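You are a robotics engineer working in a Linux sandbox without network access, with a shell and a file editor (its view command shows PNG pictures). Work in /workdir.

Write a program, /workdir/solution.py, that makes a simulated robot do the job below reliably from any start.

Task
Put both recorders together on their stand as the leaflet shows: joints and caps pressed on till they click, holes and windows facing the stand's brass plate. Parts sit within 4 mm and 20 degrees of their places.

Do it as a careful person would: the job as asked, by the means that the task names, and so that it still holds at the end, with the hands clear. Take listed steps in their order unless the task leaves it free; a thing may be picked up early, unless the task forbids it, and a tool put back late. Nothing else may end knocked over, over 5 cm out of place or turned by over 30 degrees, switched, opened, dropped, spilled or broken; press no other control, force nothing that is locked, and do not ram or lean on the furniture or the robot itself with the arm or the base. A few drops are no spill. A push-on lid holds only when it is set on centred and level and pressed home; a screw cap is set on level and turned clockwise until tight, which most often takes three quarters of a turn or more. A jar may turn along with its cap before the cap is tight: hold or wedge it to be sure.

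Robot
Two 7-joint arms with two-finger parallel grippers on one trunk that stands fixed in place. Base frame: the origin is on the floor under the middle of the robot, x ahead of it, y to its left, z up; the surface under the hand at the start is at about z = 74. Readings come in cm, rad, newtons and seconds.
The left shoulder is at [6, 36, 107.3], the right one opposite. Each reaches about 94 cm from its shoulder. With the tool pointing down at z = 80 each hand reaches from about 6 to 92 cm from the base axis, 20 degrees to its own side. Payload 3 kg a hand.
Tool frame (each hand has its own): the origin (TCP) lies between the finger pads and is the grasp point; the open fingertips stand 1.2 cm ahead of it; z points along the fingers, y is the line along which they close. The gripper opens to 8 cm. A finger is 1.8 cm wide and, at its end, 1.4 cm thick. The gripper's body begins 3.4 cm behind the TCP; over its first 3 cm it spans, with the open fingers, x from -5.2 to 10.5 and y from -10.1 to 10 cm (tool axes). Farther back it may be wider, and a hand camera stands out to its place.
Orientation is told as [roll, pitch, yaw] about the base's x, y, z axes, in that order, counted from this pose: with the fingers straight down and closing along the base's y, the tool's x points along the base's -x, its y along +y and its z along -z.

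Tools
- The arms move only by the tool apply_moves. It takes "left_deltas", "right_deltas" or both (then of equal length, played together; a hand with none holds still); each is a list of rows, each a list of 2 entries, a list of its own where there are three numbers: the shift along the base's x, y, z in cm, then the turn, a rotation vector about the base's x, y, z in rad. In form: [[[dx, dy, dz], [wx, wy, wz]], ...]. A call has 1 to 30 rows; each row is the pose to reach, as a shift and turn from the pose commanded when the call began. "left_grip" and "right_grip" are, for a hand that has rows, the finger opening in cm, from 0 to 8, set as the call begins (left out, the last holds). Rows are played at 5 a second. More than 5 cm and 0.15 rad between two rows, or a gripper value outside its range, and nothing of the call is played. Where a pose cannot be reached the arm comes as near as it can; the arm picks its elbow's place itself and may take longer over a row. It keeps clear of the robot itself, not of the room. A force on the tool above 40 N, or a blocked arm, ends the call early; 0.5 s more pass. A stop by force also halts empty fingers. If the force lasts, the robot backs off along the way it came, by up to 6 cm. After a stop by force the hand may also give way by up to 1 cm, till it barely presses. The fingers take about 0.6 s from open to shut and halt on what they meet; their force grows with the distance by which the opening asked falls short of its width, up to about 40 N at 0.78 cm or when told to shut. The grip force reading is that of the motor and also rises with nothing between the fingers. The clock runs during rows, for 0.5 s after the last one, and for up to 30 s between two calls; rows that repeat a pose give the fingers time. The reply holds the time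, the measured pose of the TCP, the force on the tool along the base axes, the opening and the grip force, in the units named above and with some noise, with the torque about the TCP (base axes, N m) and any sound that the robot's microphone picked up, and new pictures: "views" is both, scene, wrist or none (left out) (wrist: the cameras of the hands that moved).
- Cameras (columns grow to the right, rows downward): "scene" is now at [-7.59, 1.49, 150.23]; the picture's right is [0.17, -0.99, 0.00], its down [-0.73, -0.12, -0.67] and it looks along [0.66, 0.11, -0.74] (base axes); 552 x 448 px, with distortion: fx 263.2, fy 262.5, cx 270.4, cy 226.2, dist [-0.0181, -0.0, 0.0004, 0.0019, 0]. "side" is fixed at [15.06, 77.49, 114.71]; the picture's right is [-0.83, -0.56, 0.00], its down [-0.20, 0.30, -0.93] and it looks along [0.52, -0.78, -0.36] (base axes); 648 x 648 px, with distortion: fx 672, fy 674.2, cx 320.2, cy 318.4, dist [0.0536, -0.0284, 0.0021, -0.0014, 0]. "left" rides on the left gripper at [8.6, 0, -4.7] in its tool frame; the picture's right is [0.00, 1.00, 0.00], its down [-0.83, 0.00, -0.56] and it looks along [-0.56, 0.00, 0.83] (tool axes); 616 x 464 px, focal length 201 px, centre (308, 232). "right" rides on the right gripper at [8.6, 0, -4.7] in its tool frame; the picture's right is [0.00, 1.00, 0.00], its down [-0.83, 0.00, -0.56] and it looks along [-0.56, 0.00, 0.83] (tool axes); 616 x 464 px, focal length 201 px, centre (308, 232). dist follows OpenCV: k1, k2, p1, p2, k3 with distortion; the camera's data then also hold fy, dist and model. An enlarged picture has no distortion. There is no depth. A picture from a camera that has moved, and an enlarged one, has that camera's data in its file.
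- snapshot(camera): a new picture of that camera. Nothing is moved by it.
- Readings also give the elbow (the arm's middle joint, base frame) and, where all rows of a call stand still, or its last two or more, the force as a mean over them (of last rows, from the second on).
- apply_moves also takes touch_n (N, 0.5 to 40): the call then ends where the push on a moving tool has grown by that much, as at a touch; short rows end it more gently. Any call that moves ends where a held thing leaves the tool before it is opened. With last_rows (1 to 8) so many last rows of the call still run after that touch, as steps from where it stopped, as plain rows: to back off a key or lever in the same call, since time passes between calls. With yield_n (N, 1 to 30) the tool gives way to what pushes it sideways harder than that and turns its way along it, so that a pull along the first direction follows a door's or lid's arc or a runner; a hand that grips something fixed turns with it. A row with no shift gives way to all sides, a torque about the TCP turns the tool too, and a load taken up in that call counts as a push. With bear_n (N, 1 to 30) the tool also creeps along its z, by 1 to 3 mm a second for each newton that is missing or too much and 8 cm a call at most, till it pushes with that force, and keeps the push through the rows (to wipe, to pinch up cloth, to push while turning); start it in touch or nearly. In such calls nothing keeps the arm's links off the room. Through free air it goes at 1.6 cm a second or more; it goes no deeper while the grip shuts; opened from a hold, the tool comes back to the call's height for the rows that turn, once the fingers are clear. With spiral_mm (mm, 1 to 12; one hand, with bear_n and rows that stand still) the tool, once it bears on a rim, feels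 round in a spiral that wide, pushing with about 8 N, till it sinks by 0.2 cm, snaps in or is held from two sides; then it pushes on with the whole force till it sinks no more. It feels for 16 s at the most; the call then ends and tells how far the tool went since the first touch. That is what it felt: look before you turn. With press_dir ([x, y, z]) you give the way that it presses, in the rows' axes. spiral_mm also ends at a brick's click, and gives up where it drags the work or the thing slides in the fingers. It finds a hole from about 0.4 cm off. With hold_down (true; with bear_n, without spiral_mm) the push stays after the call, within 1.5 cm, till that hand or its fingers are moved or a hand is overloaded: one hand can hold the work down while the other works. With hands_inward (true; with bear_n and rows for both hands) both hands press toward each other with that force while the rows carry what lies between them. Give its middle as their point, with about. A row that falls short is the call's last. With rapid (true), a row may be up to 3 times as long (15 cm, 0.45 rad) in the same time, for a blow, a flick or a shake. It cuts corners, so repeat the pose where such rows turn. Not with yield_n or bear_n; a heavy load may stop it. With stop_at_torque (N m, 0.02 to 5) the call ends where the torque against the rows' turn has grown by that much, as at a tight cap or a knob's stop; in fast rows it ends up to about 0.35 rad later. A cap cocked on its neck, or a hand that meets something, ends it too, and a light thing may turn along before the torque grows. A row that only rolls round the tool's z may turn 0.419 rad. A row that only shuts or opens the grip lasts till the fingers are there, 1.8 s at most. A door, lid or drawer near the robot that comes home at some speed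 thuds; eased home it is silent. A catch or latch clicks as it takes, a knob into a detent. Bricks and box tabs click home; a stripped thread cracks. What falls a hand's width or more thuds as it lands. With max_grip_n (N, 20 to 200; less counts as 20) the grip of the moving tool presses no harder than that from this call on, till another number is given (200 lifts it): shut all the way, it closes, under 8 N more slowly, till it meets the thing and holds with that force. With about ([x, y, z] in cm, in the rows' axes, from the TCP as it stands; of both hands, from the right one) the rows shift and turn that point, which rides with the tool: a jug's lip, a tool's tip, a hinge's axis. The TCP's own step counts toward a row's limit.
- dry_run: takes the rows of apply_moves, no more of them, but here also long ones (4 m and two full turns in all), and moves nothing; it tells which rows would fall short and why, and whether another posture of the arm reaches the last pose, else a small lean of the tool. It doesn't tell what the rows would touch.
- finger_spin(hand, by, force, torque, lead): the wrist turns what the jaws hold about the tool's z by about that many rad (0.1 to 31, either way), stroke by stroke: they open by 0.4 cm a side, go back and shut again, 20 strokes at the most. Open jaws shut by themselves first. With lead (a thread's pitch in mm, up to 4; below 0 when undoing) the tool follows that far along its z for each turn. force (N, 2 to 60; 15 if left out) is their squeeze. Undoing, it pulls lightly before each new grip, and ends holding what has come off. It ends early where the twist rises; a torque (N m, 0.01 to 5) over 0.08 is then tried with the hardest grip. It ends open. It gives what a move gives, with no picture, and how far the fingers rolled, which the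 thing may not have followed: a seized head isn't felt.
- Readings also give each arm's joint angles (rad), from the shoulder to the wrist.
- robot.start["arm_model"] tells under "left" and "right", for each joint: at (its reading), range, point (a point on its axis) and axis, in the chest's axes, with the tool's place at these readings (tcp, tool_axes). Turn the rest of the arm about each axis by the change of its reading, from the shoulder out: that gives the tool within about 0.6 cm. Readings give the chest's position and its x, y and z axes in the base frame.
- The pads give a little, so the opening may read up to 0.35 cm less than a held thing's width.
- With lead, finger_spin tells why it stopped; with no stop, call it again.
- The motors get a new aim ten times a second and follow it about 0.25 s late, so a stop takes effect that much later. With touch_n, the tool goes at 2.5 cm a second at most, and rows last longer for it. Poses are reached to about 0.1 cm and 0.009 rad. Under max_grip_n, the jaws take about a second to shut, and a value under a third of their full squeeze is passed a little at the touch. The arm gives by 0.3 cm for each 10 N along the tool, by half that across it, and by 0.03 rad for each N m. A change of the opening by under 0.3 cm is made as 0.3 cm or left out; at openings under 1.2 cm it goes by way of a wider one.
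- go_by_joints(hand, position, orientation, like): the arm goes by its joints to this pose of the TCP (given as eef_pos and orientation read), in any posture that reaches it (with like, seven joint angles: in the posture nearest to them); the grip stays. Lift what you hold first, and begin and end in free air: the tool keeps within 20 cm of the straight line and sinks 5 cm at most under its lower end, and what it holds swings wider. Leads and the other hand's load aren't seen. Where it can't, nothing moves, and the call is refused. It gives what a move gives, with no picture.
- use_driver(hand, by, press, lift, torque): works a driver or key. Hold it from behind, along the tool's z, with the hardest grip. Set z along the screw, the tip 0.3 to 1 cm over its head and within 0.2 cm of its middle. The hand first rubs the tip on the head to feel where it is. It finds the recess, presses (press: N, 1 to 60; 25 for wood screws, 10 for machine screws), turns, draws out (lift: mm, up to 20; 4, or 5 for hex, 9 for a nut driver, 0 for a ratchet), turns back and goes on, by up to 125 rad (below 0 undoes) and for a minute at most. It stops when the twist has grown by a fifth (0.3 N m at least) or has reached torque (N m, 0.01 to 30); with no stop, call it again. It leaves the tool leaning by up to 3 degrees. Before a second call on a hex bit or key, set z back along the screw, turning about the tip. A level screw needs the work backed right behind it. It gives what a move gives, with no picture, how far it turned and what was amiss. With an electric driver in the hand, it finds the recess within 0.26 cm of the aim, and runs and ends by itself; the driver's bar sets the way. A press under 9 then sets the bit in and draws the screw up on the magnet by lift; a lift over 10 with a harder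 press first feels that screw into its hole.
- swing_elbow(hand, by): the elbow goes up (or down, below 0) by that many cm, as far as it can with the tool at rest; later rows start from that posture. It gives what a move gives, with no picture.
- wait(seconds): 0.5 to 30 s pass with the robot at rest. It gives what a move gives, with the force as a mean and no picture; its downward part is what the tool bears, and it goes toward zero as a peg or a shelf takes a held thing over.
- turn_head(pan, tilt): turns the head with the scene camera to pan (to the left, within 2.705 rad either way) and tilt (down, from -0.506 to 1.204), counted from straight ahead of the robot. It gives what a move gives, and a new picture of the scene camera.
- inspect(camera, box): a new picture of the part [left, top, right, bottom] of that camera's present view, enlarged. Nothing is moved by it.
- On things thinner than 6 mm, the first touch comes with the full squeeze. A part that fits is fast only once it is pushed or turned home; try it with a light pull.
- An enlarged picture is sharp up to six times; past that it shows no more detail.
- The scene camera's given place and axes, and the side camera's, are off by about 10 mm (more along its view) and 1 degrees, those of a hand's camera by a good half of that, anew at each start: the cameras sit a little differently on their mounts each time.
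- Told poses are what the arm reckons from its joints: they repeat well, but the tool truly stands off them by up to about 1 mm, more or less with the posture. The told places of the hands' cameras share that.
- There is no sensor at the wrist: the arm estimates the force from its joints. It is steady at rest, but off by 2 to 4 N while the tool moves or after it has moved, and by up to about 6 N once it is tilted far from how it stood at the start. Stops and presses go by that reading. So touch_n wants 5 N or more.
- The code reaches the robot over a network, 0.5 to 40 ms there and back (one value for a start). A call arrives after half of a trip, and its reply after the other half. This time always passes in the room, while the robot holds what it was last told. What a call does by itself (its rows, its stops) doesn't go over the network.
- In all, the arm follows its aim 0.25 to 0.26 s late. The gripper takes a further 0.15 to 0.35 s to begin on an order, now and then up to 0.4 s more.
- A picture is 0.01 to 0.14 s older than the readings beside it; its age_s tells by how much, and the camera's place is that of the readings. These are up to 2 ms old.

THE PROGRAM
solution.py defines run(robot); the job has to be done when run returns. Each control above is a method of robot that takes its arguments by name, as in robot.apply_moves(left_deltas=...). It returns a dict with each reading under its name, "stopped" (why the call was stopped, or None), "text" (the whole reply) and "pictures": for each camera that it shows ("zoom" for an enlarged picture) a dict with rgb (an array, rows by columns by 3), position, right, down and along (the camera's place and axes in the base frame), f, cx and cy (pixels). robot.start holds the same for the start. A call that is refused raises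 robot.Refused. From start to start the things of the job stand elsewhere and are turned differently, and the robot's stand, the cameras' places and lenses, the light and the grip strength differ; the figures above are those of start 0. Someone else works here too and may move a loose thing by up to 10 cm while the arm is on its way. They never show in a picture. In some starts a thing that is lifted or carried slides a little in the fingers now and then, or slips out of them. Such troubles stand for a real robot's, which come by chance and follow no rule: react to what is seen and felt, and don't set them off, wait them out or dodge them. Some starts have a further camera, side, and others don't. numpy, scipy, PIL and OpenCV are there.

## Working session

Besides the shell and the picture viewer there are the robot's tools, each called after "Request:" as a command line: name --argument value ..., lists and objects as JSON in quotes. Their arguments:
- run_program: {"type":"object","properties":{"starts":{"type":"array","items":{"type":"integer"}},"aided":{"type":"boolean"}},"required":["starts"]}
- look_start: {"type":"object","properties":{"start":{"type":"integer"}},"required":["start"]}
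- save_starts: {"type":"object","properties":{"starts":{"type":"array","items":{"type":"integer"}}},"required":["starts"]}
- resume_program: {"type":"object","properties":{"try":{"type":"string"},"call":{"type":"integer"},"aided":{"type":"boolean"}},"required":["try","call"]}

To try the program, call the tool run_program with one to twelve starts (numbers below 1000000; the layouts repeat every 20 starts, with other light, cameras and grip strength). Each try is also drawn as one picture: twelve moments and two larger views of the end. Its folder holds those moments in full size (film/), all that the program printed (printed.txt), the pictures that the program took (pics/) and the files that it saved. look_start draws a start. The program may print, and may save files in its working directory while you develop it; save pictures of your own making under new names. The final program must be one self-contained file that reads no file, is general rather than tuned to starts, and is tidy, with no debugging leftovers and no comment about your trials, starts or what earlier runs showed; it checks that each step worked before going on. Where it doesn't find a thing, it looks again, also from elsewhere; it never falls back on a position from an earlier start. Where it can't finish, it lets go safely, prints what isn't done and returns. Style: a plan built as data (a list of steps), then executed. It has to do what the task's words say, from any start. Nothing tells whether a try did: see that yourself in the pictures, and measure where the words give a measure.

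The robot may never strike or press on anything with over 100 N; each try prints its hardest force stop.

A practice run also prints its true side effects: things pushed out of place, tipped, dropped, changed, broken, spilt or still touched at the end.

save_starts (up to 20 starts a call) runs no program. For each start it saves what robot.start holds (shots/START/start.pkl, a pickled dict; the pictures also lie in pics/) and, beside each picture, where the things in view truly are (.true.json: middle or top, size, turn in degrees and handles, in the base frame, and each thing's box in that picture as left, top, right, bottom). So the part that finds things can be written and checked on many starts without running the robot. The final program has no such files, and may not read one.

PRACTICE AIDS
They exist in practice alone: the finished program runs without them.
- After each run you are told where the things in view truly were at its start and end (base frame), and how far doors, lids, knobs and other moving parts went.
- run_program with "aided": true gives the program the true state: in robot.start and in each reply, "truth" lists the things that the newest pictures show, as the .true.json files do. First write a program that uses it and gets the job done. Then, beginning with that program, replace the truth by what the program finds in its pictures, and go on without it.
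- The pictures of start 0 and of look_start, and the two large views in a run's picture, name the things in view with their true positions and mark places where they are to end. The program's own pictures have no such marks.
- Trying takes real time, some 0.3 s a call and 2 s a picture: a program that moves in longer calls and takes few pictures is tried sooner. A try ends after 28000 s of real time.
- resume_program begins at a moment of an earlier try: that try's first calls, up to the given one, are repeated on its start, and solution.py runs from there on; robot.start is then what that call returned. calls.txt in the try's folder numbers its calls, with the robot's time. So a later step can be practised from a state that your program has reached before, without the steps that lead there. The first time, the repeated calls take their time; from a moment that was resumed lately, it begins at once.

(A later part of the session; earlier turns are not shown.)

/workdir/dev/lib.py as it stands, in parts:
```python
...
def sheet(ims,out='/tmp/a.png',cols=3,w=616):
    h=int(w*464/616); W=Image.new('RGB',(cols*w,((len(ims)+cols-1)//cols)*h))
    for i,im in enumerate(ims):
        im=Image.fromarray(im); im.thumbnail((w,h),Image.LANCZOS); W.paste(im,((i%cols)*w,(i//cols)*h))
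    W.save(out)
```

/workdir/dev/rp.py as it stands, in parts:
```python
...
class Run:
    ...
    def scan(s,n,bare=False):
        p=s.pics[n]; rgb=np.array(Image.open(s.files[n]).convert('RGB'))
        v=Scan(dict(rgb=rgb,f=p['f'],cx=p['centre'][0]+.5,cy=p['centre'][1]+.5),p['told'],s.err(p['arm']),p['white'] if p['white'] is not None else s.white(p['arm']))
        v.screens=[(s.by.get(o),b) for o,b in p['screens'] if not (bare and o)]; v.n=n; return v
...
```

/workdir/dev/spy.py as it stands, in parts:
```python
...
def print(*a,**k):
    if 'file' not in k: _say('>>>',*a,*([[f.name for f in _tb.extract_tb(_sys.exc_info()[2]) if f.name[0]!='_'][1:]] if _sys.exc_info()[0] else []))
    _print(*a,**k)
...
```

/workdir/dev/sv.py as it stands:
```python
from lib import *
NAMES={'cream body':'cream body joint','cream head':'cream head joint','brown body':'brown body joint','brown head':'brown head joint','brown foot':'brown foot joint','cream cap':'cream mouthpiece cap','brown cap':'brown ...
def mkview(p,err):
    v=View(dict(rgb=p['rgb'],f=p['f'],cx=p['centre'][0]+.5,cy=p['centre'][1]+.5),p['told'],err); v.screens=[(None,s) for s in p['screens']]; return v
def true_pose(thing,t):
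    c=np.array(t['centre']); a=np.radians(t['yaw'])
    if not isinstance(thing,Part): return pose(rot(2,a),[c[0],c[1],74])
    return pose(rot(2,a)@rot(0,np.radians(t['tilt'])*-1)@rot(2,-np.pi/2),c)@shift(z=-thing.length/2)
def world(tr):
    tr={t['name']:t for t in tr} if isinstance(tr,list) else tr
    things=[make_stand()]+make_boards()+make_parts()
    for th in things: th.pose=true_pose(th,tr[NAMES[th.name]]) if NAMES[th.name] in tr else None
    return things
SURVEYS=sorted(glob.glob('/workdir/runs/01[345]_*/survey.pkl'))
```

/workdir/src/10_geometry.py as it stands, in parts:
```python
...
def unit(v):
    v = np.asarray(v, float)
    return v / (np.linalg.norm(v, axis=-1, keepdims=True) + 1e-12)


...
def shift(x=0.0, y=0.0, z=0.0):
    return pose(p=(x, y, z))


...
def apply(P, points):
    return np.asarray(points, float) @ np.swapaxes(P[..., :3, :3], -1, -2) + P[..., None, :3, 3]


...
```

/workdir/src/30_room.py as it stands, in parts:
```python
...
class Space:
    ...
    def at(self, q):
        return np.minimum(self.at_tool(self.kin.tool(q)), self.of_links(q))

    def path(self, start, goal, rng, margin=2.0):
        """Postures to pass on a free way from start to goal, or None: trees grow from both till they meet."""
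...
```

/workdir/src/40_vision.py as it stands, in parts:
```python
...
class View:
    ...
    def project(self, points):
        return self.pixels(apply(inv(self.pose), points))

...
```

```bash
cd /workdir; cat src/80_skills.py src/90_plan.py; cat dev/spy.py dev/log.py dev/ed.py
```

```text
# ---------------------------------------------------------------- handling the parts

def recognised(thing):
    """Whether the last fit bore the thing out, both along and across it."""
    borne, seen = thing.tally
    return thing.support > 0.6 and (borne + 4 > 0.45 * seen).all()


def check_hold(arm, more=()):
    """Looks how the part sits in the fingers now, also in further pictures; tells how far its ends have slid."""
    part, rng = arm.held, arm.cell.rng
    scans, before, ends = [arm.look(part.ends), *more], part.pose, part.ends
    fit([(scan, part) for scan in scans], {part: doubt_of(part, 0.15)}, (0.4, 0.2, 0.1))
    if not recognised(part):
        slides = rng.uniform(-1, 1, (4000, 6)) * [3.5, 0, 2, 0.1, 1.5, 0.1] * rng.random((4000, 2)).repeat(3, 1) ** 2
        slid = arm.pose @ pose(Rotation.from_rotvec(slides[:, 3:]).as_matrix(), slides[:, :3]) @ inv(arm.pose) @ before
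        if not settle(part, scans, [before, *promising(part, scans, slid, 3, rng)]):
            part.pose = before
    return norm(part.ends - ends, axis=1).max()


def take(arm, part, grasp):
    """From the standoff: looks whether the part is still there, goes in and shuts the fingers on it."""
    for back in (STANDOFF, 2.5):
        arm.glide(part.pose @ grasp @ shift(z=-back))
        before = part.pose
        fit([(arm.look(part.ends), part)], {part: doubt_of(part, 0.12)}, (0.4, 0.2, 0.1))
        if not recognised(part):
            part.pose, amiss = before, "is not where it was"
            break
    else:
        amiss = "could not be reached"
        if arm.glide(part.pose @ grasp, pace=0.4, touch_n=8):
            arm.grip(0)
            if abs(arm.gap + 0.15 - part.width_at(grasp)) < 0.3:
                return part.pass_to(arm)
            amiss = "is not between the fingers as it should be"
            arm.grip(part.opening(grasp))
    arm.glide(part.pose @ grasp @ shift(z=-STANDOFF))
    raise Trouble(f"the {part.name} {amiss}")


def withdraw(arm, gap):
    arm.grip(gap)
    arm.glide(arm.pose @ shift(z=-STANDOFF), pace=1.0)


def let_go(arm):
    part = arm.held
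    gap = part.opening(inv(part.local))
    part.pass_to(None)
    withdraw(arm, gap)


def fetch(part, arm, grasp, posture):
    arm.other.park()
    arm.grip(part.opening(grasp))
    arm.travel([posture])
    take(arm, part, grasp)
    arm.glide(moved(arm.pose, STANDOFF * Z), pace=1.0)
    check_hold(arm)


def hand_over(giver, grasp, giving, taking):
    part, taker = giver.held, giver.other
    taker.park()
    giver.travel([giving])
    if check_hold(giver) < 0.5:
        gap = part.opening(inv(part.local))
        taker.grip(part.opening(grasp))
        taker.travel([taking])
        take(taker, part, grasp)
        withdraw(giver, gap)
        check_hold(taker, [giver.look(part.ends)])


def set_down(arm):
    """Lays the held part on a free place of the table."""
    P, posture = plan_setting_down(arm)
    arm.other.park()
    arm.travel([posture])
    arm.glide(moved(P, 1.5 * Z))
    arm.glide(P, pace=0.2, touch_n=6)
    let_go(arm)


def press(arm, seat, step, depth):
    """Pushes the tool down to the pose seat, till the joint clicks or stands firm, and takes the load off again;
    tells whether a joint has been pressed home."""
    def short():
        return arm.pose[2, 3] - seat[2, 3]

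    at_rest = arm.force
    arm.glide(moved(seat, (0.9 if step.clicks else 0.2) * Z), pace=0.3, touch_n=6)
    if not step.clicks and short() > 1:
        arm.rows(np.zeros((5, 6)), bear_n=10, spiral_mm=2, press_dir=[0, 0, -1])
    aim, clicked, firm = arm.pose[2, 3], False, False
    while short() > -0.8 and aim > seat[2, 3] - 3 and not (clicked or firm):
        reply = arm.rows([[0, 0, -0.2, 0, 0, 0]] * 3)
        aim = arm.pose[2, 3] if reply["stopped"] else aim - 0.2
        enough = 9 if not step.clicks else 14 if short() > depth - 0.3 else 31
        clicked, firm = "snap" in reply["text"], reply["stopped"] or (arm.force - at_rest)[2] > enough
    arm.rows([[0, 0, (arm.pose[2, 3] - aim) * share, 0, 0, 0] for share in (0.5, 1, 1)])
    return step.clicks and (clicked or firm and not arm.held and short() < 0.3)


def push_home(cell, step, part):
    """Presses a part that is in its joint but has not clicked, from above with the shut fingers."""
    _, goal, depth = cell.site(step)
    tips = [pose(TOOL_DOWN, 1.2 * Z), frame(X, Z, 0.9 * Z)]
    seats = moved((TURNS[:, None] @ tips).reshape(-1, 4, 4), at(goal, part.length * Z))
    arm, seat, posture = cheapest(cell, seats, [arm.rate(ways_through(seats, Z, Z), 0, cell.solids(part)) for arm in cell.arms],
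                                  f"the top of the {part.name}")
    arm.other.park()
    arm.grip(0)
    arm.travel([posture])
    part.home = press(arm, seat, step, depth)
    arm.glide(moved(seat, STANDOFF * Z))


def measure(scans, part, base, joint):
    """Fits a part and the thing under it together; returns the covariance of their places against each
    other at the joint, or None if they did not both show."""
    before = part.pose, base.pose
    for scan in scans:
        scan.slack = np.eye(4)
    spread = fit(list(product(scans, (part, base))), {part: doubt_of(part, 0.2), base: doubt_of(base, 0.15)},
                 (0.6, 0.4, 0.2, 0.1))
    if not (recognised(part) and recognised(base)):
        part.pose, base.pose = before
        return None
    J = np.hstack([sign * np.c_[thing.pose[:3, :3], np.cross(thing.pose[:3, :3].T, joint - thing.middle).T]
                   for sign, thing in ((1, part), (-1, base))])
    return J @ spread[:12, :12] @ J.T


def measure_joint(helper, step, sight, reserved):
    """Looks at the held part and its place from the side, and from further sides till it is sure of how they
    stand to each other; returns the pictures."""
    part, base = helper.other.held, helper.cell.site(step)[0]
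    scans, sides = [helper.other.look(sight)], []

    def rating(ways):
        level = unit(ways * [1, 1, 0])
        costs = 25 * np.maximum(0, abs(ways[:, 2] - 0.25) - 0.25) + sum(10 / len(sides) * (level @ side) ** 4 for side in sides)
        wanted = part.keyed * (0.5 if part.marks or sides else 4)
        return costs + wanted * np.maximum(0, angle_between(level, part.pose[:3, 0]) - 0.6)

    for count in range(1, 6):
        helper.bring_camera(sight, 20 + 0.5 * part.length, rating, reserved)
        scans.append(helper.look(sight))
        sides.append(unit((scans[-1].pose[:3, 3] - sight[0]) * [1, 1, 0]))
        if count > 1:
            spread = measure(scans, part, base, sight[0])
            if spread is None and check_hold(helper.other, scans[1:]):
                spread = measure(scans, part, base, sight[0])
            if spread is None and count > 2:
                break
            if spread is not None and np.linalg.eigvalsh(spread).max() < (0.012 * count) ** 2:
                return scans
    if not recognised(base):
        helper.cell.survey(helper.cell.stand)
    raise Trouble(f"the {part.name} and its place could not be measured")


def mount(arm, step, place, posture, any_turn):
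    """Takes the held part over its place, measures it there with both cameras, and sets it on."""
    cell, part, helper = arm.cell, arm.held, arm.other
    depth = cell.site(step)[2]
    helper.park()
    arm.travel([posture])
    if check_hold(arm) > 0.6:
        return
    arm.glide(moved(place, (depth + 1.3) * Z) @ inv(part.local))
    sight = np.vstack([place[:3, 3] + np.outer([depth + 0.6, depth - 0.5, -1.5 * step.clicks], Z), part.ends])
    reserved = arm.kin.follow([arm.q] * 2, place @ inv(part.local) @ [shift(), shift(z=-STANDOFF)])[0]
    scans = measure_joint(helper, step, sight, reserved)
    if part.keyed and not part.marks and (find_marks(part, scans) or step.clicks):
        return
    goal = cell.site(step)[1]
    seat = frame(Z, (part.pose if any_turn else goal)[:3, 0], goal[:3, 3]) @ inv(part.local)
    above = moved(seat, (depth + 0.6) * Z)
    if norm(above[:3, 3] - arm.pose[:3, 3]) > 1.5 or norm(rotvec(above[:3, :3] @ arm.pose[:3, :3].T)) > 0.2:
        return
    part.home = arm.glide(above, pace=0.3) and arm.glide(above) and press(arm, seat, step, depth)
    if not part.home:
        check_hold(arm)
        if part.pose[2, 3] > goal[2, 3] + depth - 0.4:
            arm.glide(moved(above, 2 * Z), pace=0.5)
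            raise Trouble(f"the {part.name} did not go onto its place")
    let_go(arm)
    part.pose = frame(Z, part.pose[:3, 0], goal[:3, 3])
    return [helper.look(sight), arm.look(sight)]


def deliver(arm, step):
    """Takes the held part one move nearer to its place; returns pictures of it if that has set it there."""
    cell, part, goal = arm.cell, arm.held, arm.cell.site(step)[1]
    cost, place, posture = plan_placing(arm, goal, [0] if part.marks else cell.rng.random(len(TURNS)) * (1 + 3 * part.keyed))
    options = [(cost + 4 * (cost > EASY), mount, (step, place, posture, not part.marks)), (100, set_down, ())]
    if cost > EASY and part.marks and not step.clicks:
        detour, place, posture = plan_placing(arm, goal, turning_costs(cell, part, goal) / 2)
        options.append((detour + 1.5 * EASY, mount, (step, place, posture, True)))
        cost = min(cost, detour)
    if cost > EASY and not held_by_ends(inv(part.local)):
        grasps, flaws = grasps_of(part)
        costs = taking_costs(arm.other, part, goal, grasps, flaws)
        if plan := plan_handover(arm, part, inv(part.local), grasps, costs):
            options.append((plan[0] + 3, hand_over, plan[1:]))
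    _, move, arguments = min(options, key=lambda option: option[0])
    return move(arm, *arguments)


def misfit(part, goal):
    """How far the part is from its goal: sideways, in height, in lean and in turn."""
    off = inv(goal) @ part.pose
    return norm(off[:2, 3]), off[2, 3], angle_between(off[:3, 2], Z), abs(np.arctan2(off[1, 0], off[0, 0])) * part.keyed


def attend_to(cell, step, part, scans):
    """Looks at a part that no hand holds; tells whether it sits as it should, else presses it home or picks it up."""
    base, goal, depth = cell.site(step)
    if not scans or measure(scans, part, base, goal[:3, 3]) is None or part.keyed and not part.marks:
        scans = cell.examine(part, goal)
        if norm(part.pose[:3, 3] - goal[:3, 3]) < 3:
            measure(scans, part, base, goal[:3, 3])
    aside, height, lean, turn = misfit(part, cell.site(step)[1])
    if not (step.clicks and aside < 1 and -1 < height < depth - 0.3):
        if aside < 0.3 and abs(height) < 0.25 and lean < 0.08 and turn < 0.2:
            return True
        fetch(part, *plan_picking(cell, part, cell.site(step)[1], not step.clicks))
    elif not part.home:
        push_home(cell, step, part)
    elif abs(height) < 0.4 and lean < 0.08 and turn < 0.3:
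        return True
    else:
        raise Trouble(f"the {part.name} does not sit as it should")
    return False


def lay_ready(cell, part, earlier):
    """Lays a part on a free place if the earlier steps would shut it in where it is."""
    for _ in range(5):
        try:
            if not part.bearer:
                cell.examine(part)
                if not shut_in(cell, part, earlier):
                    return
                fetch(part, *plan_picking(cell, part))
            set_down(part.bearer)
        except Trouble as trouble:
            print(f"{part.name}: {trouble}")
    if part.bearer:
        raise Trouble(f"the {part.name} could not be laid ready")


def carry_out(cell, step):
    """Works at one step till the part is seen to sit as it should; a hold that keeps failing is given up."""
    part, scans, troubles, with_this_hold = cell.part(step.part), None, 0, 0
    for _ in range(40):
        try:
            if part.bearer:
                scans = deliver(part.bearer, step) if with_this_hold < 3 else set_down(part.bearer)
            elif attend_to(cell, step, part, scans):
                return cell.note_done(step)
            else:
                scans, with_this_hold = None, 0
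        except Trouble as trouble:
            print(f"{part.name}: {trouble}")
            scans, troubles, with_this_hold = None, troubles + 1, with_this_hold + bool(part.bearer)
            if troubles > 10:
                break
    raise Trouble(f"the {part.name} could not be put on the {step.onto}")


# ---------------------------------------------------------------- the plan

@dataclass
class Step:
    """One picture of the leaflet: a part goes onto a peg of the stand or onto another part."""
    part: str
    onto: str
    height: float = 0.0     # of the part's lower end above that of the part under it
    clicks: bool = True


PLAN = [Step("cream body", "thin peg", clicks=False),
        Step("cream head", "cream body", 15.69),
        Step("cream cap", "cream head", 6.78),
        Step("brown foot", "thick peg", clicks=False),
        Step("brown body", "brown foot", 4.525),
        Step("brown head", "brown body", 16.4),
        Step("brown cap", "brown head", 8.88)]


def run(robot):
    cell, to_do = Cell(robot), list(PLAN)
    try:
        cell.get_bearings()
        for k, step in enumerate(PLAN):
            if not cell.part(step.part).cradled:
                lay_ready(cell, cell.part(step.part), PLAN[:k])
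        while to_do:
            carry_out(cell, to_do[0])
            print(f"The {to_do[0].part} sits on the {to_do.pop(0).onto}.")
    except Trouble as trouble:
        print(f"Stopped: {trouble}. Not put on: {', '.join(step.part for step in to_do)}.")
    for arm in sorted(cell.arms, key=lambda arm: arm.held is None):
        try:
            if arm.held:
                set_down(arm)
            arm.park()
        except Trouble as trouble:
            print(f"The {arm.name} hand is not clear: {trouble}.")

# ======== development spy
import sys as _sys, os as _os
_NAMES={'cream body':'cream body joint','cream head':'cream head joint','brown body':'brown body joint','brown head':'brown head joint','brown foot':'brown foot joint','cream cap':'cream mouthpiece cap','brown cap':'brown mouthpiece cap','stand':'recorder stand','sopranino board':'sopranino parts board','descant board':'descant parts board'}
_S=dict(n=0,truth={},pics=[],cell=None,depth=0,log=open('log.txt','w'),t0=_time.process_time())
def _say(*a):
    c=_S['cell']; print('%4d %6.1f c%5.1f'%(_S['n'],c.reading['clock'] if c else 0,_time.process_time()-_S['t0']),' '*_S['depth'],*a,file=_S['log'],flush=True)
_print=print
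def print(*a,**k):
    if 'file' not in k: _say('>>>',*a,*([[f.name for f in _tb.extract_tb(_sys.exc_info()[2]) if f.name[0]!='_'][1:]] if _sys.exc_info()[0] else []))
    _print(*a,**k)
def _err(th):
    t=_S['truth'].get(_NAMES.get(th.name))
    if th.pose is None: return 'None'
    if not t: return '%s'%np.round(th.middle,1)
    d=th.middle-t['centre']
    if not isinstance(th,Part): return 'err %s yaw %.1f'%(np.round(d[:2],2),np.degrees(wrap(np.arctan2(th.pose[1,0],th.pose[0,0])-np.radians(t['yaw']))))
    tilt=np.degrees(angle_between(th.pose[:3,2],Z)); s='err %s tilt %.0f/%d'%(np.round(d,2),tilt,t['tilt'])
    if tilt<25 and th.keyed: s+=' yaw %.0f'%np.degrees(wrap(np.arctan2(th.pose[1,0],th.pose[0,0])+np.pi/2-np.radians(t['yaw'])))
    return s+(' age %d'%(_S['n']-t['n']) if _S['n']-t['n']>6 else '')
def _tal(th): return ' '.join('%d/%d'%(a,b) for a,b in th.tally.T)
_call=Cell.call
def _c(self,tool,**k):
    _S['cell']=self; _S['n']+=1
    try: r=_call(self,tool,**k)
    except self.robot.Refused as e: _say('REFUSED',tool,str(e)[:60],k.get('hand')); _S.setdefault('ref',[]).append((_S['n'],k,[(a.kin,a.q,a.gap) for a in self.arms])); dump('ref',[(n,k,[x[1:] for x in v]) for n,k,v in _S['ref']]); _S['n']-=1; raise
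    for t in r.get('truth') or []:
        o=_S['truth'].get(t['name']); th=[x for x in self.things if _NAMES[x.name]==t['name']]; held=bool(th) and th[0].bearer in self.arms
        if o and th and not held and not o.get('held') and norm(np.subtract(o['centre'],t['centre']))>.4: _say('! MOVED',t['name'],o['centre'],'at',o['n'],'->',t['centre'],t['tilt'])
        _S['truth'][t['name']]=dict(t,n=_S['n'],held=held)
    for a in self.arms:
        if a.held and _NAMES[a.held.name] in _S['truth']: _S['truth'][_NAMES[a.held.name]]['held']=True
    heard=[l for l in r['text'].split('\n') if 'heard' in l or 'short' in l]
    if (r.get('stopped') or heard) and not (_S.get('press') and (heard==['heard: snap'] or 'as much as was asked' in str(r['stopped']))): _say('!',tool,str(r.get('stopped'))[:110],*[h[:120] for h in heard])
    if _S.get('press'): a=_S['press']; _S['curve'].append('%.2f:%.0f'%(a.pose[2,3]-_S['seat'][2],(a.force-_S['f0'])[2])+('(%.2f)'%norm((a.pose[:3,3]-_S['seat'])[:2]) if not _S['curve'] else '')+'S'*bool(r['stopped'])+'!'*('snap' in r['text']))
    return r
Cell.call=_c
_pic=Arm.picture
def _p(self,box):
    s=_pic(self,box); s.n=_S['n']; c=self.cell
    _S['pics'].append(dict(n=s.n,arm=self.name,f=s.f,centre=s.centre,told=s.told,error=s.error.copy(),white=s.white,tool=self.pose,gap=self.gap,screens=[(o.name if o else None,b) for o,b in s.screens],
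        things={t.name:(t.pose,t.marks,getattr(t.bearer,'name',None)) for t in c.things},truth={k:v for k,v in _S['truth'].items()},stack=[f.name for f in _tb.extract_stack() if not f.name.startswith('_')][-5:]))
    return s
Arm.picture=_p
def _spy(name,before=None,after=None,owner=None):
    o=getattr(owner,name) if owner else globals()[name]
    def _w(*a,**k):
        if before: _say(name,before(*a,**k))
        _S['depth']+=bool(before)
        try: r=o(*a,**k)
        finally: _S['depth']-=bool(before)
        if after: _say(name+':',after(r,*a,**k))
        return r
    setattr(owner,name,_w) if owner else globals().__setitem__(name,_w)
def _g(g): return 'z%.1f t%.0f a%.0f s%.1f'%(g[2,3],np.degrees(np.arcsin(-np.clip(g[2,2],-1,1))),np.degrees(np.arctan2(-g[1,2],-g[0,2])),np.hypot(*g[:2,3]))+(' ENDS' if held_by_ends(g) else '')
_ns=lambda scans:[getattr(s,'n',None) for s in scans]
_spy('shut_in',None,lambda r,c,p,e:'%s %s'%(r,p.name))
_spy('carry_out',lambda c,s:s.part.upper())
_spy('take',lambda a,p,g:(a.name,_g(g)),lambda r,a,p,g:'gap %.2f want %.2f'%(a.gap,p.width_at(g)-.15))
_spy('hand_over',lambda *a:''); _spy('push_home',lambda *a:''); _spy('set_down',lambda *a:''); _spy('mount',lambda a,st,pl,po,t:(a.name,'any turn'*t))
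_spy('recognised',None,lambda r,t:'%s %s %s %s'%(bool(r),t.name,_tal(t),_err(t)))
_spy('check_hold',None,lambda r,a,*m:'slid %.2f %s'%(r,_g(inv(a.held.local))))
_spy('settle',None,lambda r,t,sc,*a:'%s %s %s %s col %.2f %s'%(bool(r),t.name,_ns(sc),_tal(t),colour_rating(t,sc,t.pose[None])[0] if t.pose is not None else 0,_err(t)))
_spy('find_marks',None,lambda r,p,sc:'%s %s %s %s'%(bool(r),_ns(sc),_tal(p),_err(p)))
_spy('measure',None,lambda r,sc,p,b,j:'%s %s'%(r is not None and np.sqrt(np.linalg.eigvalsh(r)),_ns(sc)))
_spy('misfit',None,lambda r,p,g:'aside %.2f height %.2f lean %.3f turn %.2f'%r)
_spy('examine',lambda c,p,*g:p.name,None,Cell); _spy('survey',lambda c,w,*a:w.name,None,Cell)
_spy('get_bearings',lambda c:'',lambda r,c:''.join('\n      %s %s %s'%(t.name,_err(t),_tal(t)) for t in c.things),Cell)
_press=press
def press(arm,seat,*a):
    e=(_err(arm.held) if arm.held else 'PUSH')+' off %.2f'%norm((arm.pose-seat)[:2,3]); _S.update(press=arm,seat=seat[:3,3],f0=arm.force,curve=[])
    try: return _press(arm,seat,*a)
    finally: _S['press']=None; _say('press',arm.held and arm.held.name,e,'|',*_S['curve'])
_run=run
def run(robot):
    for t in robot.start.get('truth') or []: _S['truth'][t['name']]=dict(t,n=0)
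    try: _run(robot)
    except Exception: _say(_tb.format_exc()); raise
    finally: dump('pics',_S['pics']); _say('end rss',__import__('resource').getrusage(0).ru_maxrss//1024)

# ======== development log
import pickle as _pk, time as _time, traceback as _tb, warnings as _w
np.set_printoptions(precision=3, suppress=True, linewidth=170)
def dump(name, obj): _pk.dump(obj, open(name + '.pkl', 'wb'))
def sub(f,a,b,n=1):
    import glob
    f=glob.glob('/workdir/src/%s*'%f)[0] if not f.startswith('/') else f
    s=open(f).read(); assert a in s,(f,a); open(f,'w').write(s.replace(a,b,n))
```

```bash
cd /workdir; cat dev/hull.py; ls runs | tail -20; ls runs/023*/ runs/023*/film; cat runs/023*/printed.txt | head -60
```

```text
def run(robot):
    cell=Cell(robot)
    for a in cell.arms: a.park()
    arm=cell.arms[1]; arm.grip(2.0)
    cell.room=cell.furniture(TABLE,75,-54,75)+[box(shift(66,10,74),(26,76,12))]
    rng=np.random.default_rng(0)
    for az,el in ((180,14),(180,22),(180,30),(140,22),(220,22),(140,38),(220,38),(90,35),(90,55),(270,35),(270,55),(50,40),(0,45),(0,55),(310,40)):
        n=rot(2,np.radians(az))@rot(1,-np.radians(el))@X
        B=hand_balls(2.0); sup=(B[:,:3]@n+B[:,3]).max()
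        R=inv(frame(n,Z+.1*Y))
        N=600; P=pose(rot(2,rng.uniform(0,7,N)),np.c_[rng.uniform(46,56,N),rng.uniform(-42,-34,N),np.full(N,TABLE+sup+3.5)])@pose(np.diag([1.,-1,-1]))@R
        P=P[arm.space().at_tool(P)>3.2]
        i,q=arm.kin.postures(P,10); sp=arm.space(); lo,ok=arm.kin.follow(q,moved(P[i],-4*Z)); s=sp.of_links(lo)
        cost=arm.strain(q)-s+100*~ok+100*(s<.5)+.3*norm(q-arm.q,axis=1)
        if not len(q) or cost.min()>50: print(az,el,'none'); continue
        try: arm.travel(q[np.argsort(cost)[:3]])
        except Trouble as e: print(az,el,e); continue
        P=arm.pose; ok=arm.glide(moved(P,-4.5*Z),pace=.16,touch_n=7); r=cell.reading
        print(az,el,'model %.2f found %.2f'%(sup,arm.pose[2,3]-TABLE),ok,np.round(arm.force,0),'at',np.round(inv(arm.pose)[:3,:3]@np.cross(arm.force,arm.read('moment'))*100/max(1,arm.force@arm.force),1),np.round(arm.pose[:2,3]))
        arm.glide(P)
017_start103
017_start104
017_start105
017_start106
018_start105
019_start103
020_start105
021_start101
021_start104
021_start107
021_start110
021_start111
021_start113
022_start108
022_start109
022_start110
022_start112
022_start114
022_start123
023_start0
runs/023_start0/:
calls.txt
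film
film.png
pics
printed.txt
solution.py

runs/023_start0/film:
00_0s.png
01_13s.png
02_23s.png
03_38s.png
04_56s.png
05_73s.png
06_79s.png
07_92s.png
08_108s.png
09_122s.png
10_139s.png
11_150s.png
180 14 none
180 22 model 1.20 found 3.16 False [3. 2. 1.] at [ -4.   -1.5 -10.1] [ 46. -42.]
180 30 model 1.27 found 2.23 False [1. 1. 2.] at [ -5.5   2.2 -14.5] [ 46. -40.]
140 22 model 5.80 found 5.32 False [2. 2. 2.] at [ -2.6   1.1 -11.2] [ 51. -39.]
220 22 model 5.80 found 5.34 False [-3.  3.  0.] at [  5.2   8.7 -15.2] [ 48. -42.]
140 38 model 3.58 found 3.39 False [-2.  1. -1.] at [ 14.8  15.3 -11. ] [ 50. -41.]
220 38 model 3.58 found 3.42 False [-3.  0. -0.] at [-4.  13.4  0.4] [ 53. -34.]
90 35 model 5.82 found 5.82 False [-2.  2.  1.] at [ -3.4  -6.4 -18. ] [ 51. -40.]
90 55 model 2.50 found 2.47 False [-2.  2.  1.] at [ -2.7   0.1 -18.4] [ 52. -42.]
270 35 model 5.82 found 5.74 False [-3.  0.  1.] at [-9.   9.4 -4. ] [ 48. -35.]
270 55 model 2.50 found 2.49 False [-3.  0.  0.] at [-1.   2.8 -5.1] [ 55. -37.]
50 40 model 3.96 found 3.73 False [-0. -1.  2.] at [-23.2   6.5  -1.6] [ 55. -35.]
0 45 model 5.25 found 4.27 True [ 0. -1.  2.] at [ 2.4 16.2 -8.6] [ 55. -35.]
0 55 model 3.44 found 2.44 True [ 0. -1.  3.] at [ 1.1 13.8 -6. ] [ 52. -35.]
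310 40 model 3.96 found 3.81 False [-1. -0.  4.] at [ 6.9  4.7 -0.7] [ 54. -35.]
```

View /workdir/start0/pics/000_side.png

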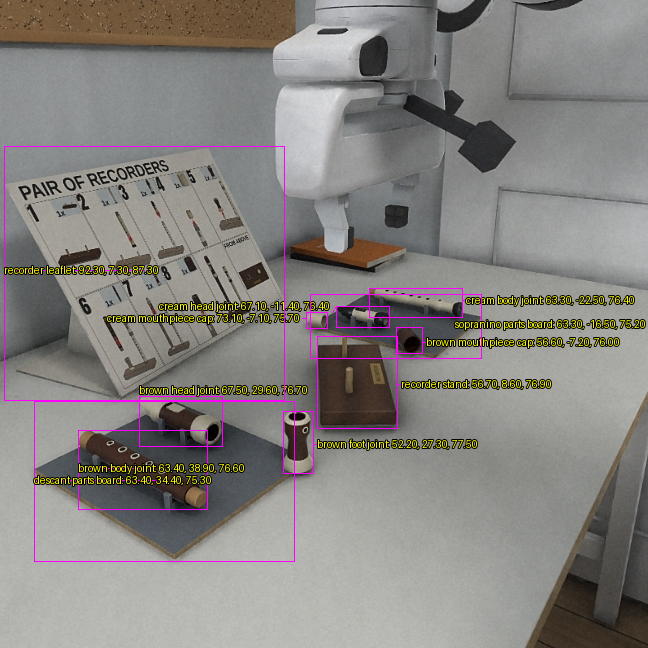

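```bash
cd /workdir; python3 -c "
from PIL import Image
import glob
fs=sorted(glob.glob('runs/023_start0/film/*.png'))
print([Image.open(f).size for f in fs][:2])
ims=[Image.open(f).convert('RGB') for f in fs[2:10]]
w,h=ims[0].size
W=Image.new('RGB',(4*480,2*int(480*h/w)))
for k,i in enumerate(ims): W.paste(i.resize((480,int(480*h/w))),((k%4)*480,(k//4)*int(480*h/w)))
W.save('/tmp/a.png')
"; cat dev/rp.py; cat dev/br.py; cat dev/lg.sh
```

```text
[(640, 400), (640, 400)]
"""rebuild scans of a logged run"""
from sv import *
import os
def run_dir(r): return sorted(glob.glob('/workdir/runs/'+r+'*'))[0] if not os.path.isdir('/workdir/runs/'+r) else '/workdir/runs/'+r
class Run:
    def __init__(s,r):
        s.d=run_dir(r); s.pics={p['n']:p for p in pickle.load(open(s.d+'/pics.pkl','rb'))}
        fs=sorted(glob.glob(s.d+'/pics/*_zoom.png'),key=lambda f:int(os.path.basename(f).split('_')[0])); s.files=dict(zip(s.pics,fs[len(fs)-len(s.pics):]))
        s.stand,s.boards,s.parts=make_stand(),make_boards(),make_parts(); s.things=[s.stand,*s.boards,*s.parts]; s.by={t.name:t for t in s.things}
    def state(s,n):
        for k,(P,m,b) in s.pics[n]['things'].items(): s.by[k].pose=P; s.by[k].marks=m
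    def white(s,arm): return next(p['white'] for p in s.pics.values() if p['arm']==arm and p['white'] is not None)
    def err(s,arm): return [p['error'] for p in s.pics.values() if p['arm']==arm][-1].copy()
    def scan(s,n,bare=False):
        p=s.pics[n]; rgb=np.array(Image.open(s.files[n]).convert('RGB'))
        v=Scan(dict(rgb=rgb,f=p['f'],cx=p['centre'][0]+.5,cy=p['centre'][1]+.5),p['told'],s.err(p['arm']),p['white'] if p['white'] is not None else s.white(p['arm']))
        v.screens=[(s.by.get(o),b) for o,b in p['screens'] if not (bare and o)]; v.n=n; return v
    def show(s,ns,cols=2,w=616,state=True,things=None):
        ims=[]
        for n in ns:
            if state: s.state(n)
            im=overlay(s.scan(n),[t for t in things or s.things if t.pose is not None]); cv2.putText(im,str(n),(4,14),0,.5,(255,255,0)); ims.append(im)
        sheet(ims,cols=cols,w=w)
if __name__=='__main__':
    Run(sys.argv[1]).show([int(a) for a in sys.argv[2:]],cols=2 if len(sys.argv)<7 else 3,w=616 if len(sys.argv)<7 else 500)
"""brief: the notable lines of run logs"""
import sys,glob,re
for pat in sys.argv[1:]:
  for d in sorted(glob.glob('/workdir/runs/'+pat+'*')):
    try: L=open(d+'/log.txt').read().split('\n')
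    except OSError: continue
    print('==',d.split('/')[-1],L[-2][:40])
    for l in L:
        m=re.search(r'err \[([^\]]*)\]',l); e=max(abs(float(x)) for x in m.group(1).split()) if m else 0
        s=re.search(r'slid ([\d.]+)',l)
        if ('>>>' in l and 'sits on' not in l) or ' ! ' in l or ': False' in l and 'find_marks' not in l and 'shut_in' not in l or 'shut_in: True' in l or 'REFUSED' in l or (e>.45 and 'age' not in l and 'settle: True' not in l and l[4:12].strip() and l[:4].strip()) or 'push_home' in l or 'survey' in l or 'set_down' in l or (s and float(s.group(1))>.4) or ('press' in l and ('S' in l.split('|')[-1] or '!' not in l and not re.search('foot|cream body',l))) or 'Error' in l or 'File' in l or 'None' in l:
            print(re.sub(r'\s+[\d.]+ c\s*[\d.]+\s+',' ',l)[:230])
#!/bin/sh
awk -v a=$2 -v b=$3 '$1+0>=a && $1+0<=b' /workdir/runs/$1*/log.txt | sed -E 's/^ *([0-9]+) +[0-9.]+ c *[0-9.]+ +/\1 /' | cut -c1-${4:-170}
```

View /tmp/a.png

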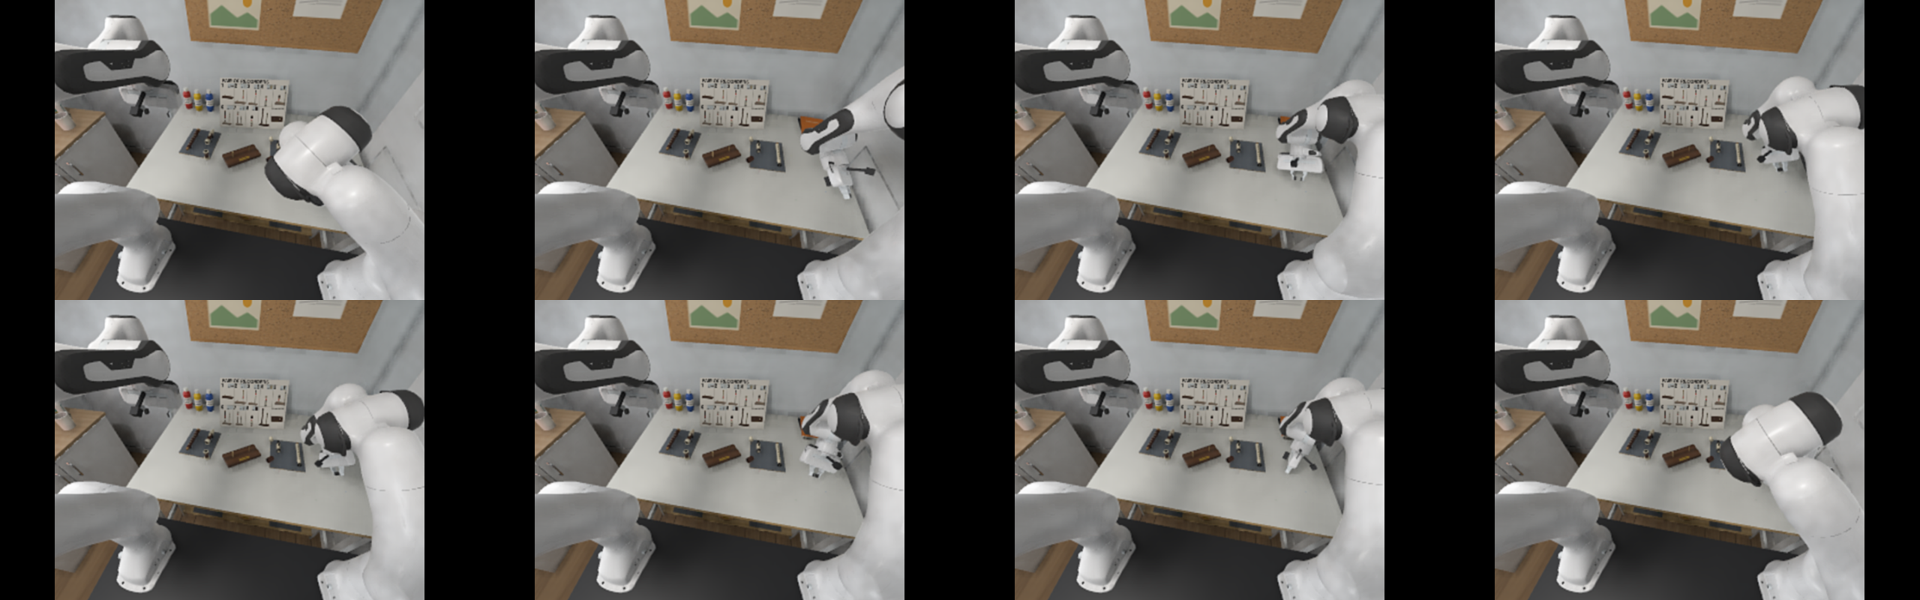

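```bash
cd /workdir/dev; cat > hb.py <<'E'
from rp import *
c=[]
for r in ['022_start112','022_start110','022_start123','022_start108','021_start104']:
    R=Run(r)
    for n,p in R.pics.items():
        H=[b[0] for o,b in p['screens'] if o is None and abs(b[1][1]-10.5)<.01]
        if len(H)<2: continue
        T=H[1]@shift(z=7); eye=at(inv(T),p['told'][:3,3]); pt=at(inv(p['told']),at(T,[-4.5,0,-5]))
        if pt[2]<5: continue
        uv=p['f']*pt[:2]/pt[2]+p['centre']
        if not(60<uv[0]<556 and 60<uv[1]<404): continue
        d=unit(eye-[-4.5,0,-5])
        c.append((r,n,d,p['f']/pt[2],T))
face=sorted(c,key=lambda e:e[2][0]-0.02*e[3])[:3]; prof=sorted([e for e in c if e[2][0]<-.05],key=lambda e:-abs(e[2][1])-.01*e[3])[:3]
ims=[]
for r,n,d,s,T in face+prof:
    print(r,n,d.round(2),s)
    R=Run(r); v=R.scan(n); im=np.uint8(v.rgb).copy()
    for pnt,col in (([-5.2,0,-4.5],(255,0,0)),([-5.2,0,-6.4],(0,255,0)),([-5.2,3,-4.5],(0,0,255)),([-5.2,-3,-4.5],(0,0,255)),([-3.2,0,-4.5],(255,255,0))):
        u=v.project(at(T,pnt)[None])[0]; cv2.circle(im,(int(u[0]),int(u[1])),3,col,-1)
    ims.append(im)
sheet(ims,cols=3,w=560)
E
python3 hb.py
```

```text
022_start123 322 [-0.9   0.33  0.27] 46.913428051675304
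022_start123 217 [-0.71  0.53 -0.46] 52.63346249784856
022_start112 369 [-0.57 -0.59 -0.57] 39.98992469859633
022_start108 115 [-0.16  0.99 -0.04] 46.18821815630258
022_start123 217 [-0.71  0.53 -0.46] 52.63346249784856
022_start112 369 [-0.57 -0.59 -0.57] 39.98992469859633
```

View /tmp/a.png

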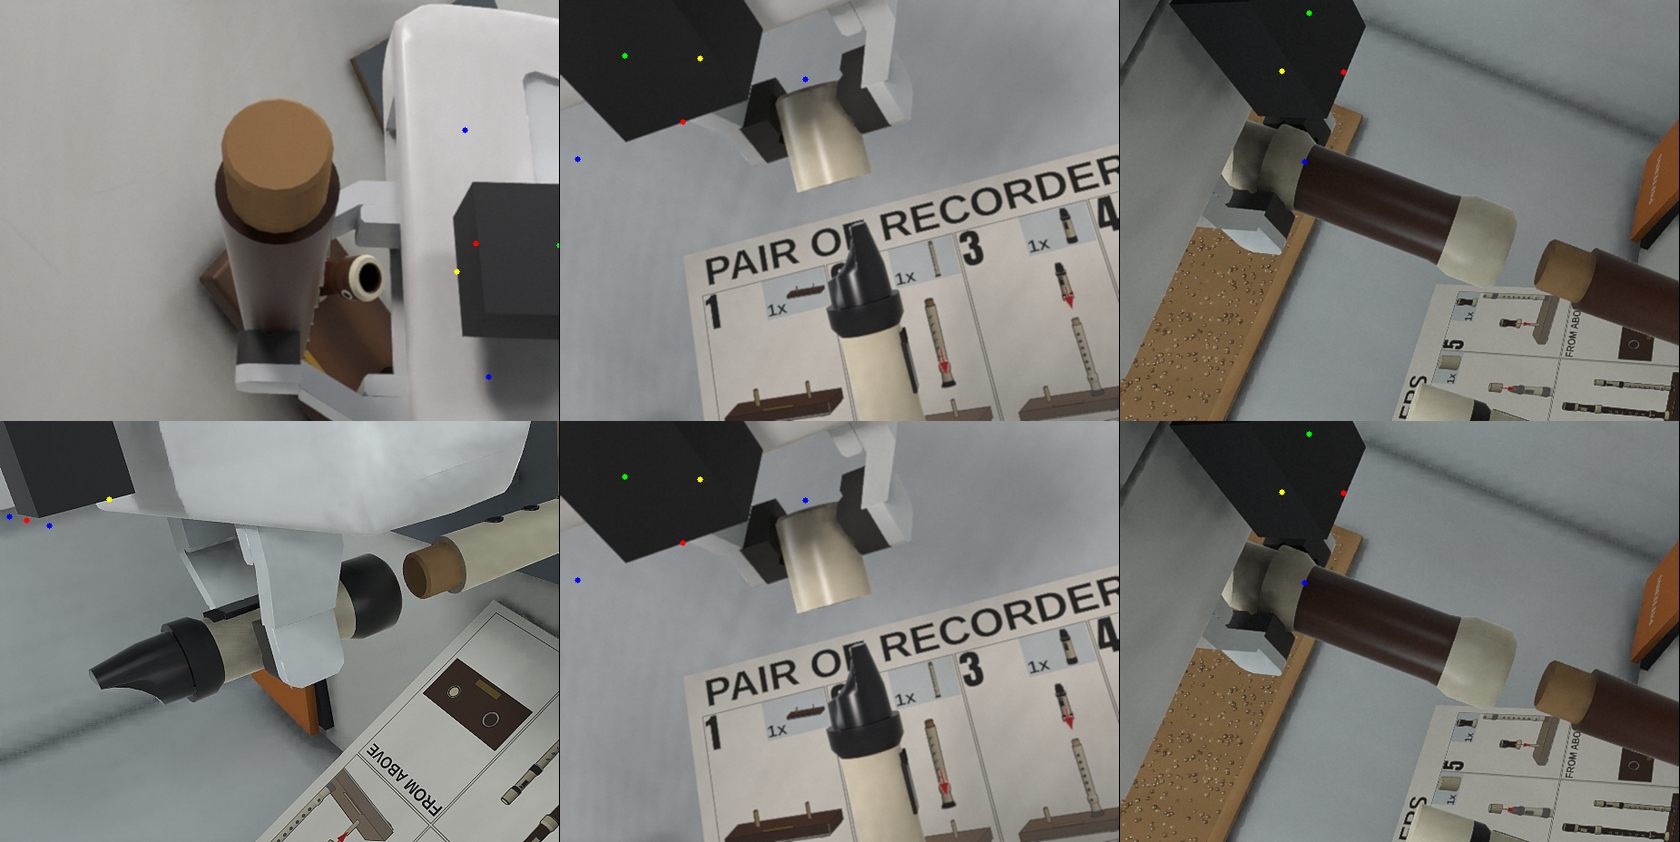

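```bash
cd /workdir/dev; cat > hb.py <<'E'
from rp import *
import glob,os
c=[]
for r in [os.path.basename(d) for d in glob.glob('/workdir/runs/02[12]*')]:
    R=Run(r)
    for n,p in R.pics.items():
        H=[b[0] for o,b in p['screens'] if o is None and abs(b[1][1]-10.5)<.01]
        if len(H)<2: continue
        T=H[1]@shift(z=7); eye=at(inv(T),p['told'][:3,3]); pt=apply(inv(p['told'])@T,[[-4.5,0,-5],[-4.5,0,-10]])
        if pt[:,2].min()<5: continue
        uv=p['f']*pt[:,:2]/pt[:,2:]+p['centre']
        if not((uv>0).all() and (uv<[616,464]).all()): continue
        d=unit(eye-[-4.5,0,-5])
        if d[0]<0.1: c.append((r,n,d,p['f']/pt[0,2],T))
ims=[]
for r,n,d,s,T in sorted(c,key=lambda e:-e[3])[:6]:
    print(r,n,d.round(2),s)
    R=Run(r); v=R.scan(n); im=np.uint8(v.rgb).copy()
    for z,col in ((-4.5,(255,0,0)),(-7.5,(0,255,0)),(-10.5,(0,0,255))):
      for y in (-1.5,1.5):
        u=v.project(at(T,[-5.2,y,z])[None])[0]; cv2.circle(im,(int(u[0]),int(u[1])),3,col,-1)
    ims.append(im)
sheet(ims,cols=3,w=500)
E
python3 hb.py
```

```text
022_start110 238 [-0.06 -0.11  0.99] 38.94455875940325
021_start104 132 [-0.37 -0.32  0.87] 36.75757513353207
021_start113 428 [-0.11  0.66  0.74] 32.23327587607553
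021_start111 377 [-0.   -0.53  0.85] 31.577551060796804
021_start101 141 [-0.61 -0.    0.79] 30.804627612739043
021_start101 139 [-0.49  0.    0.87] 30.441434623417855
```

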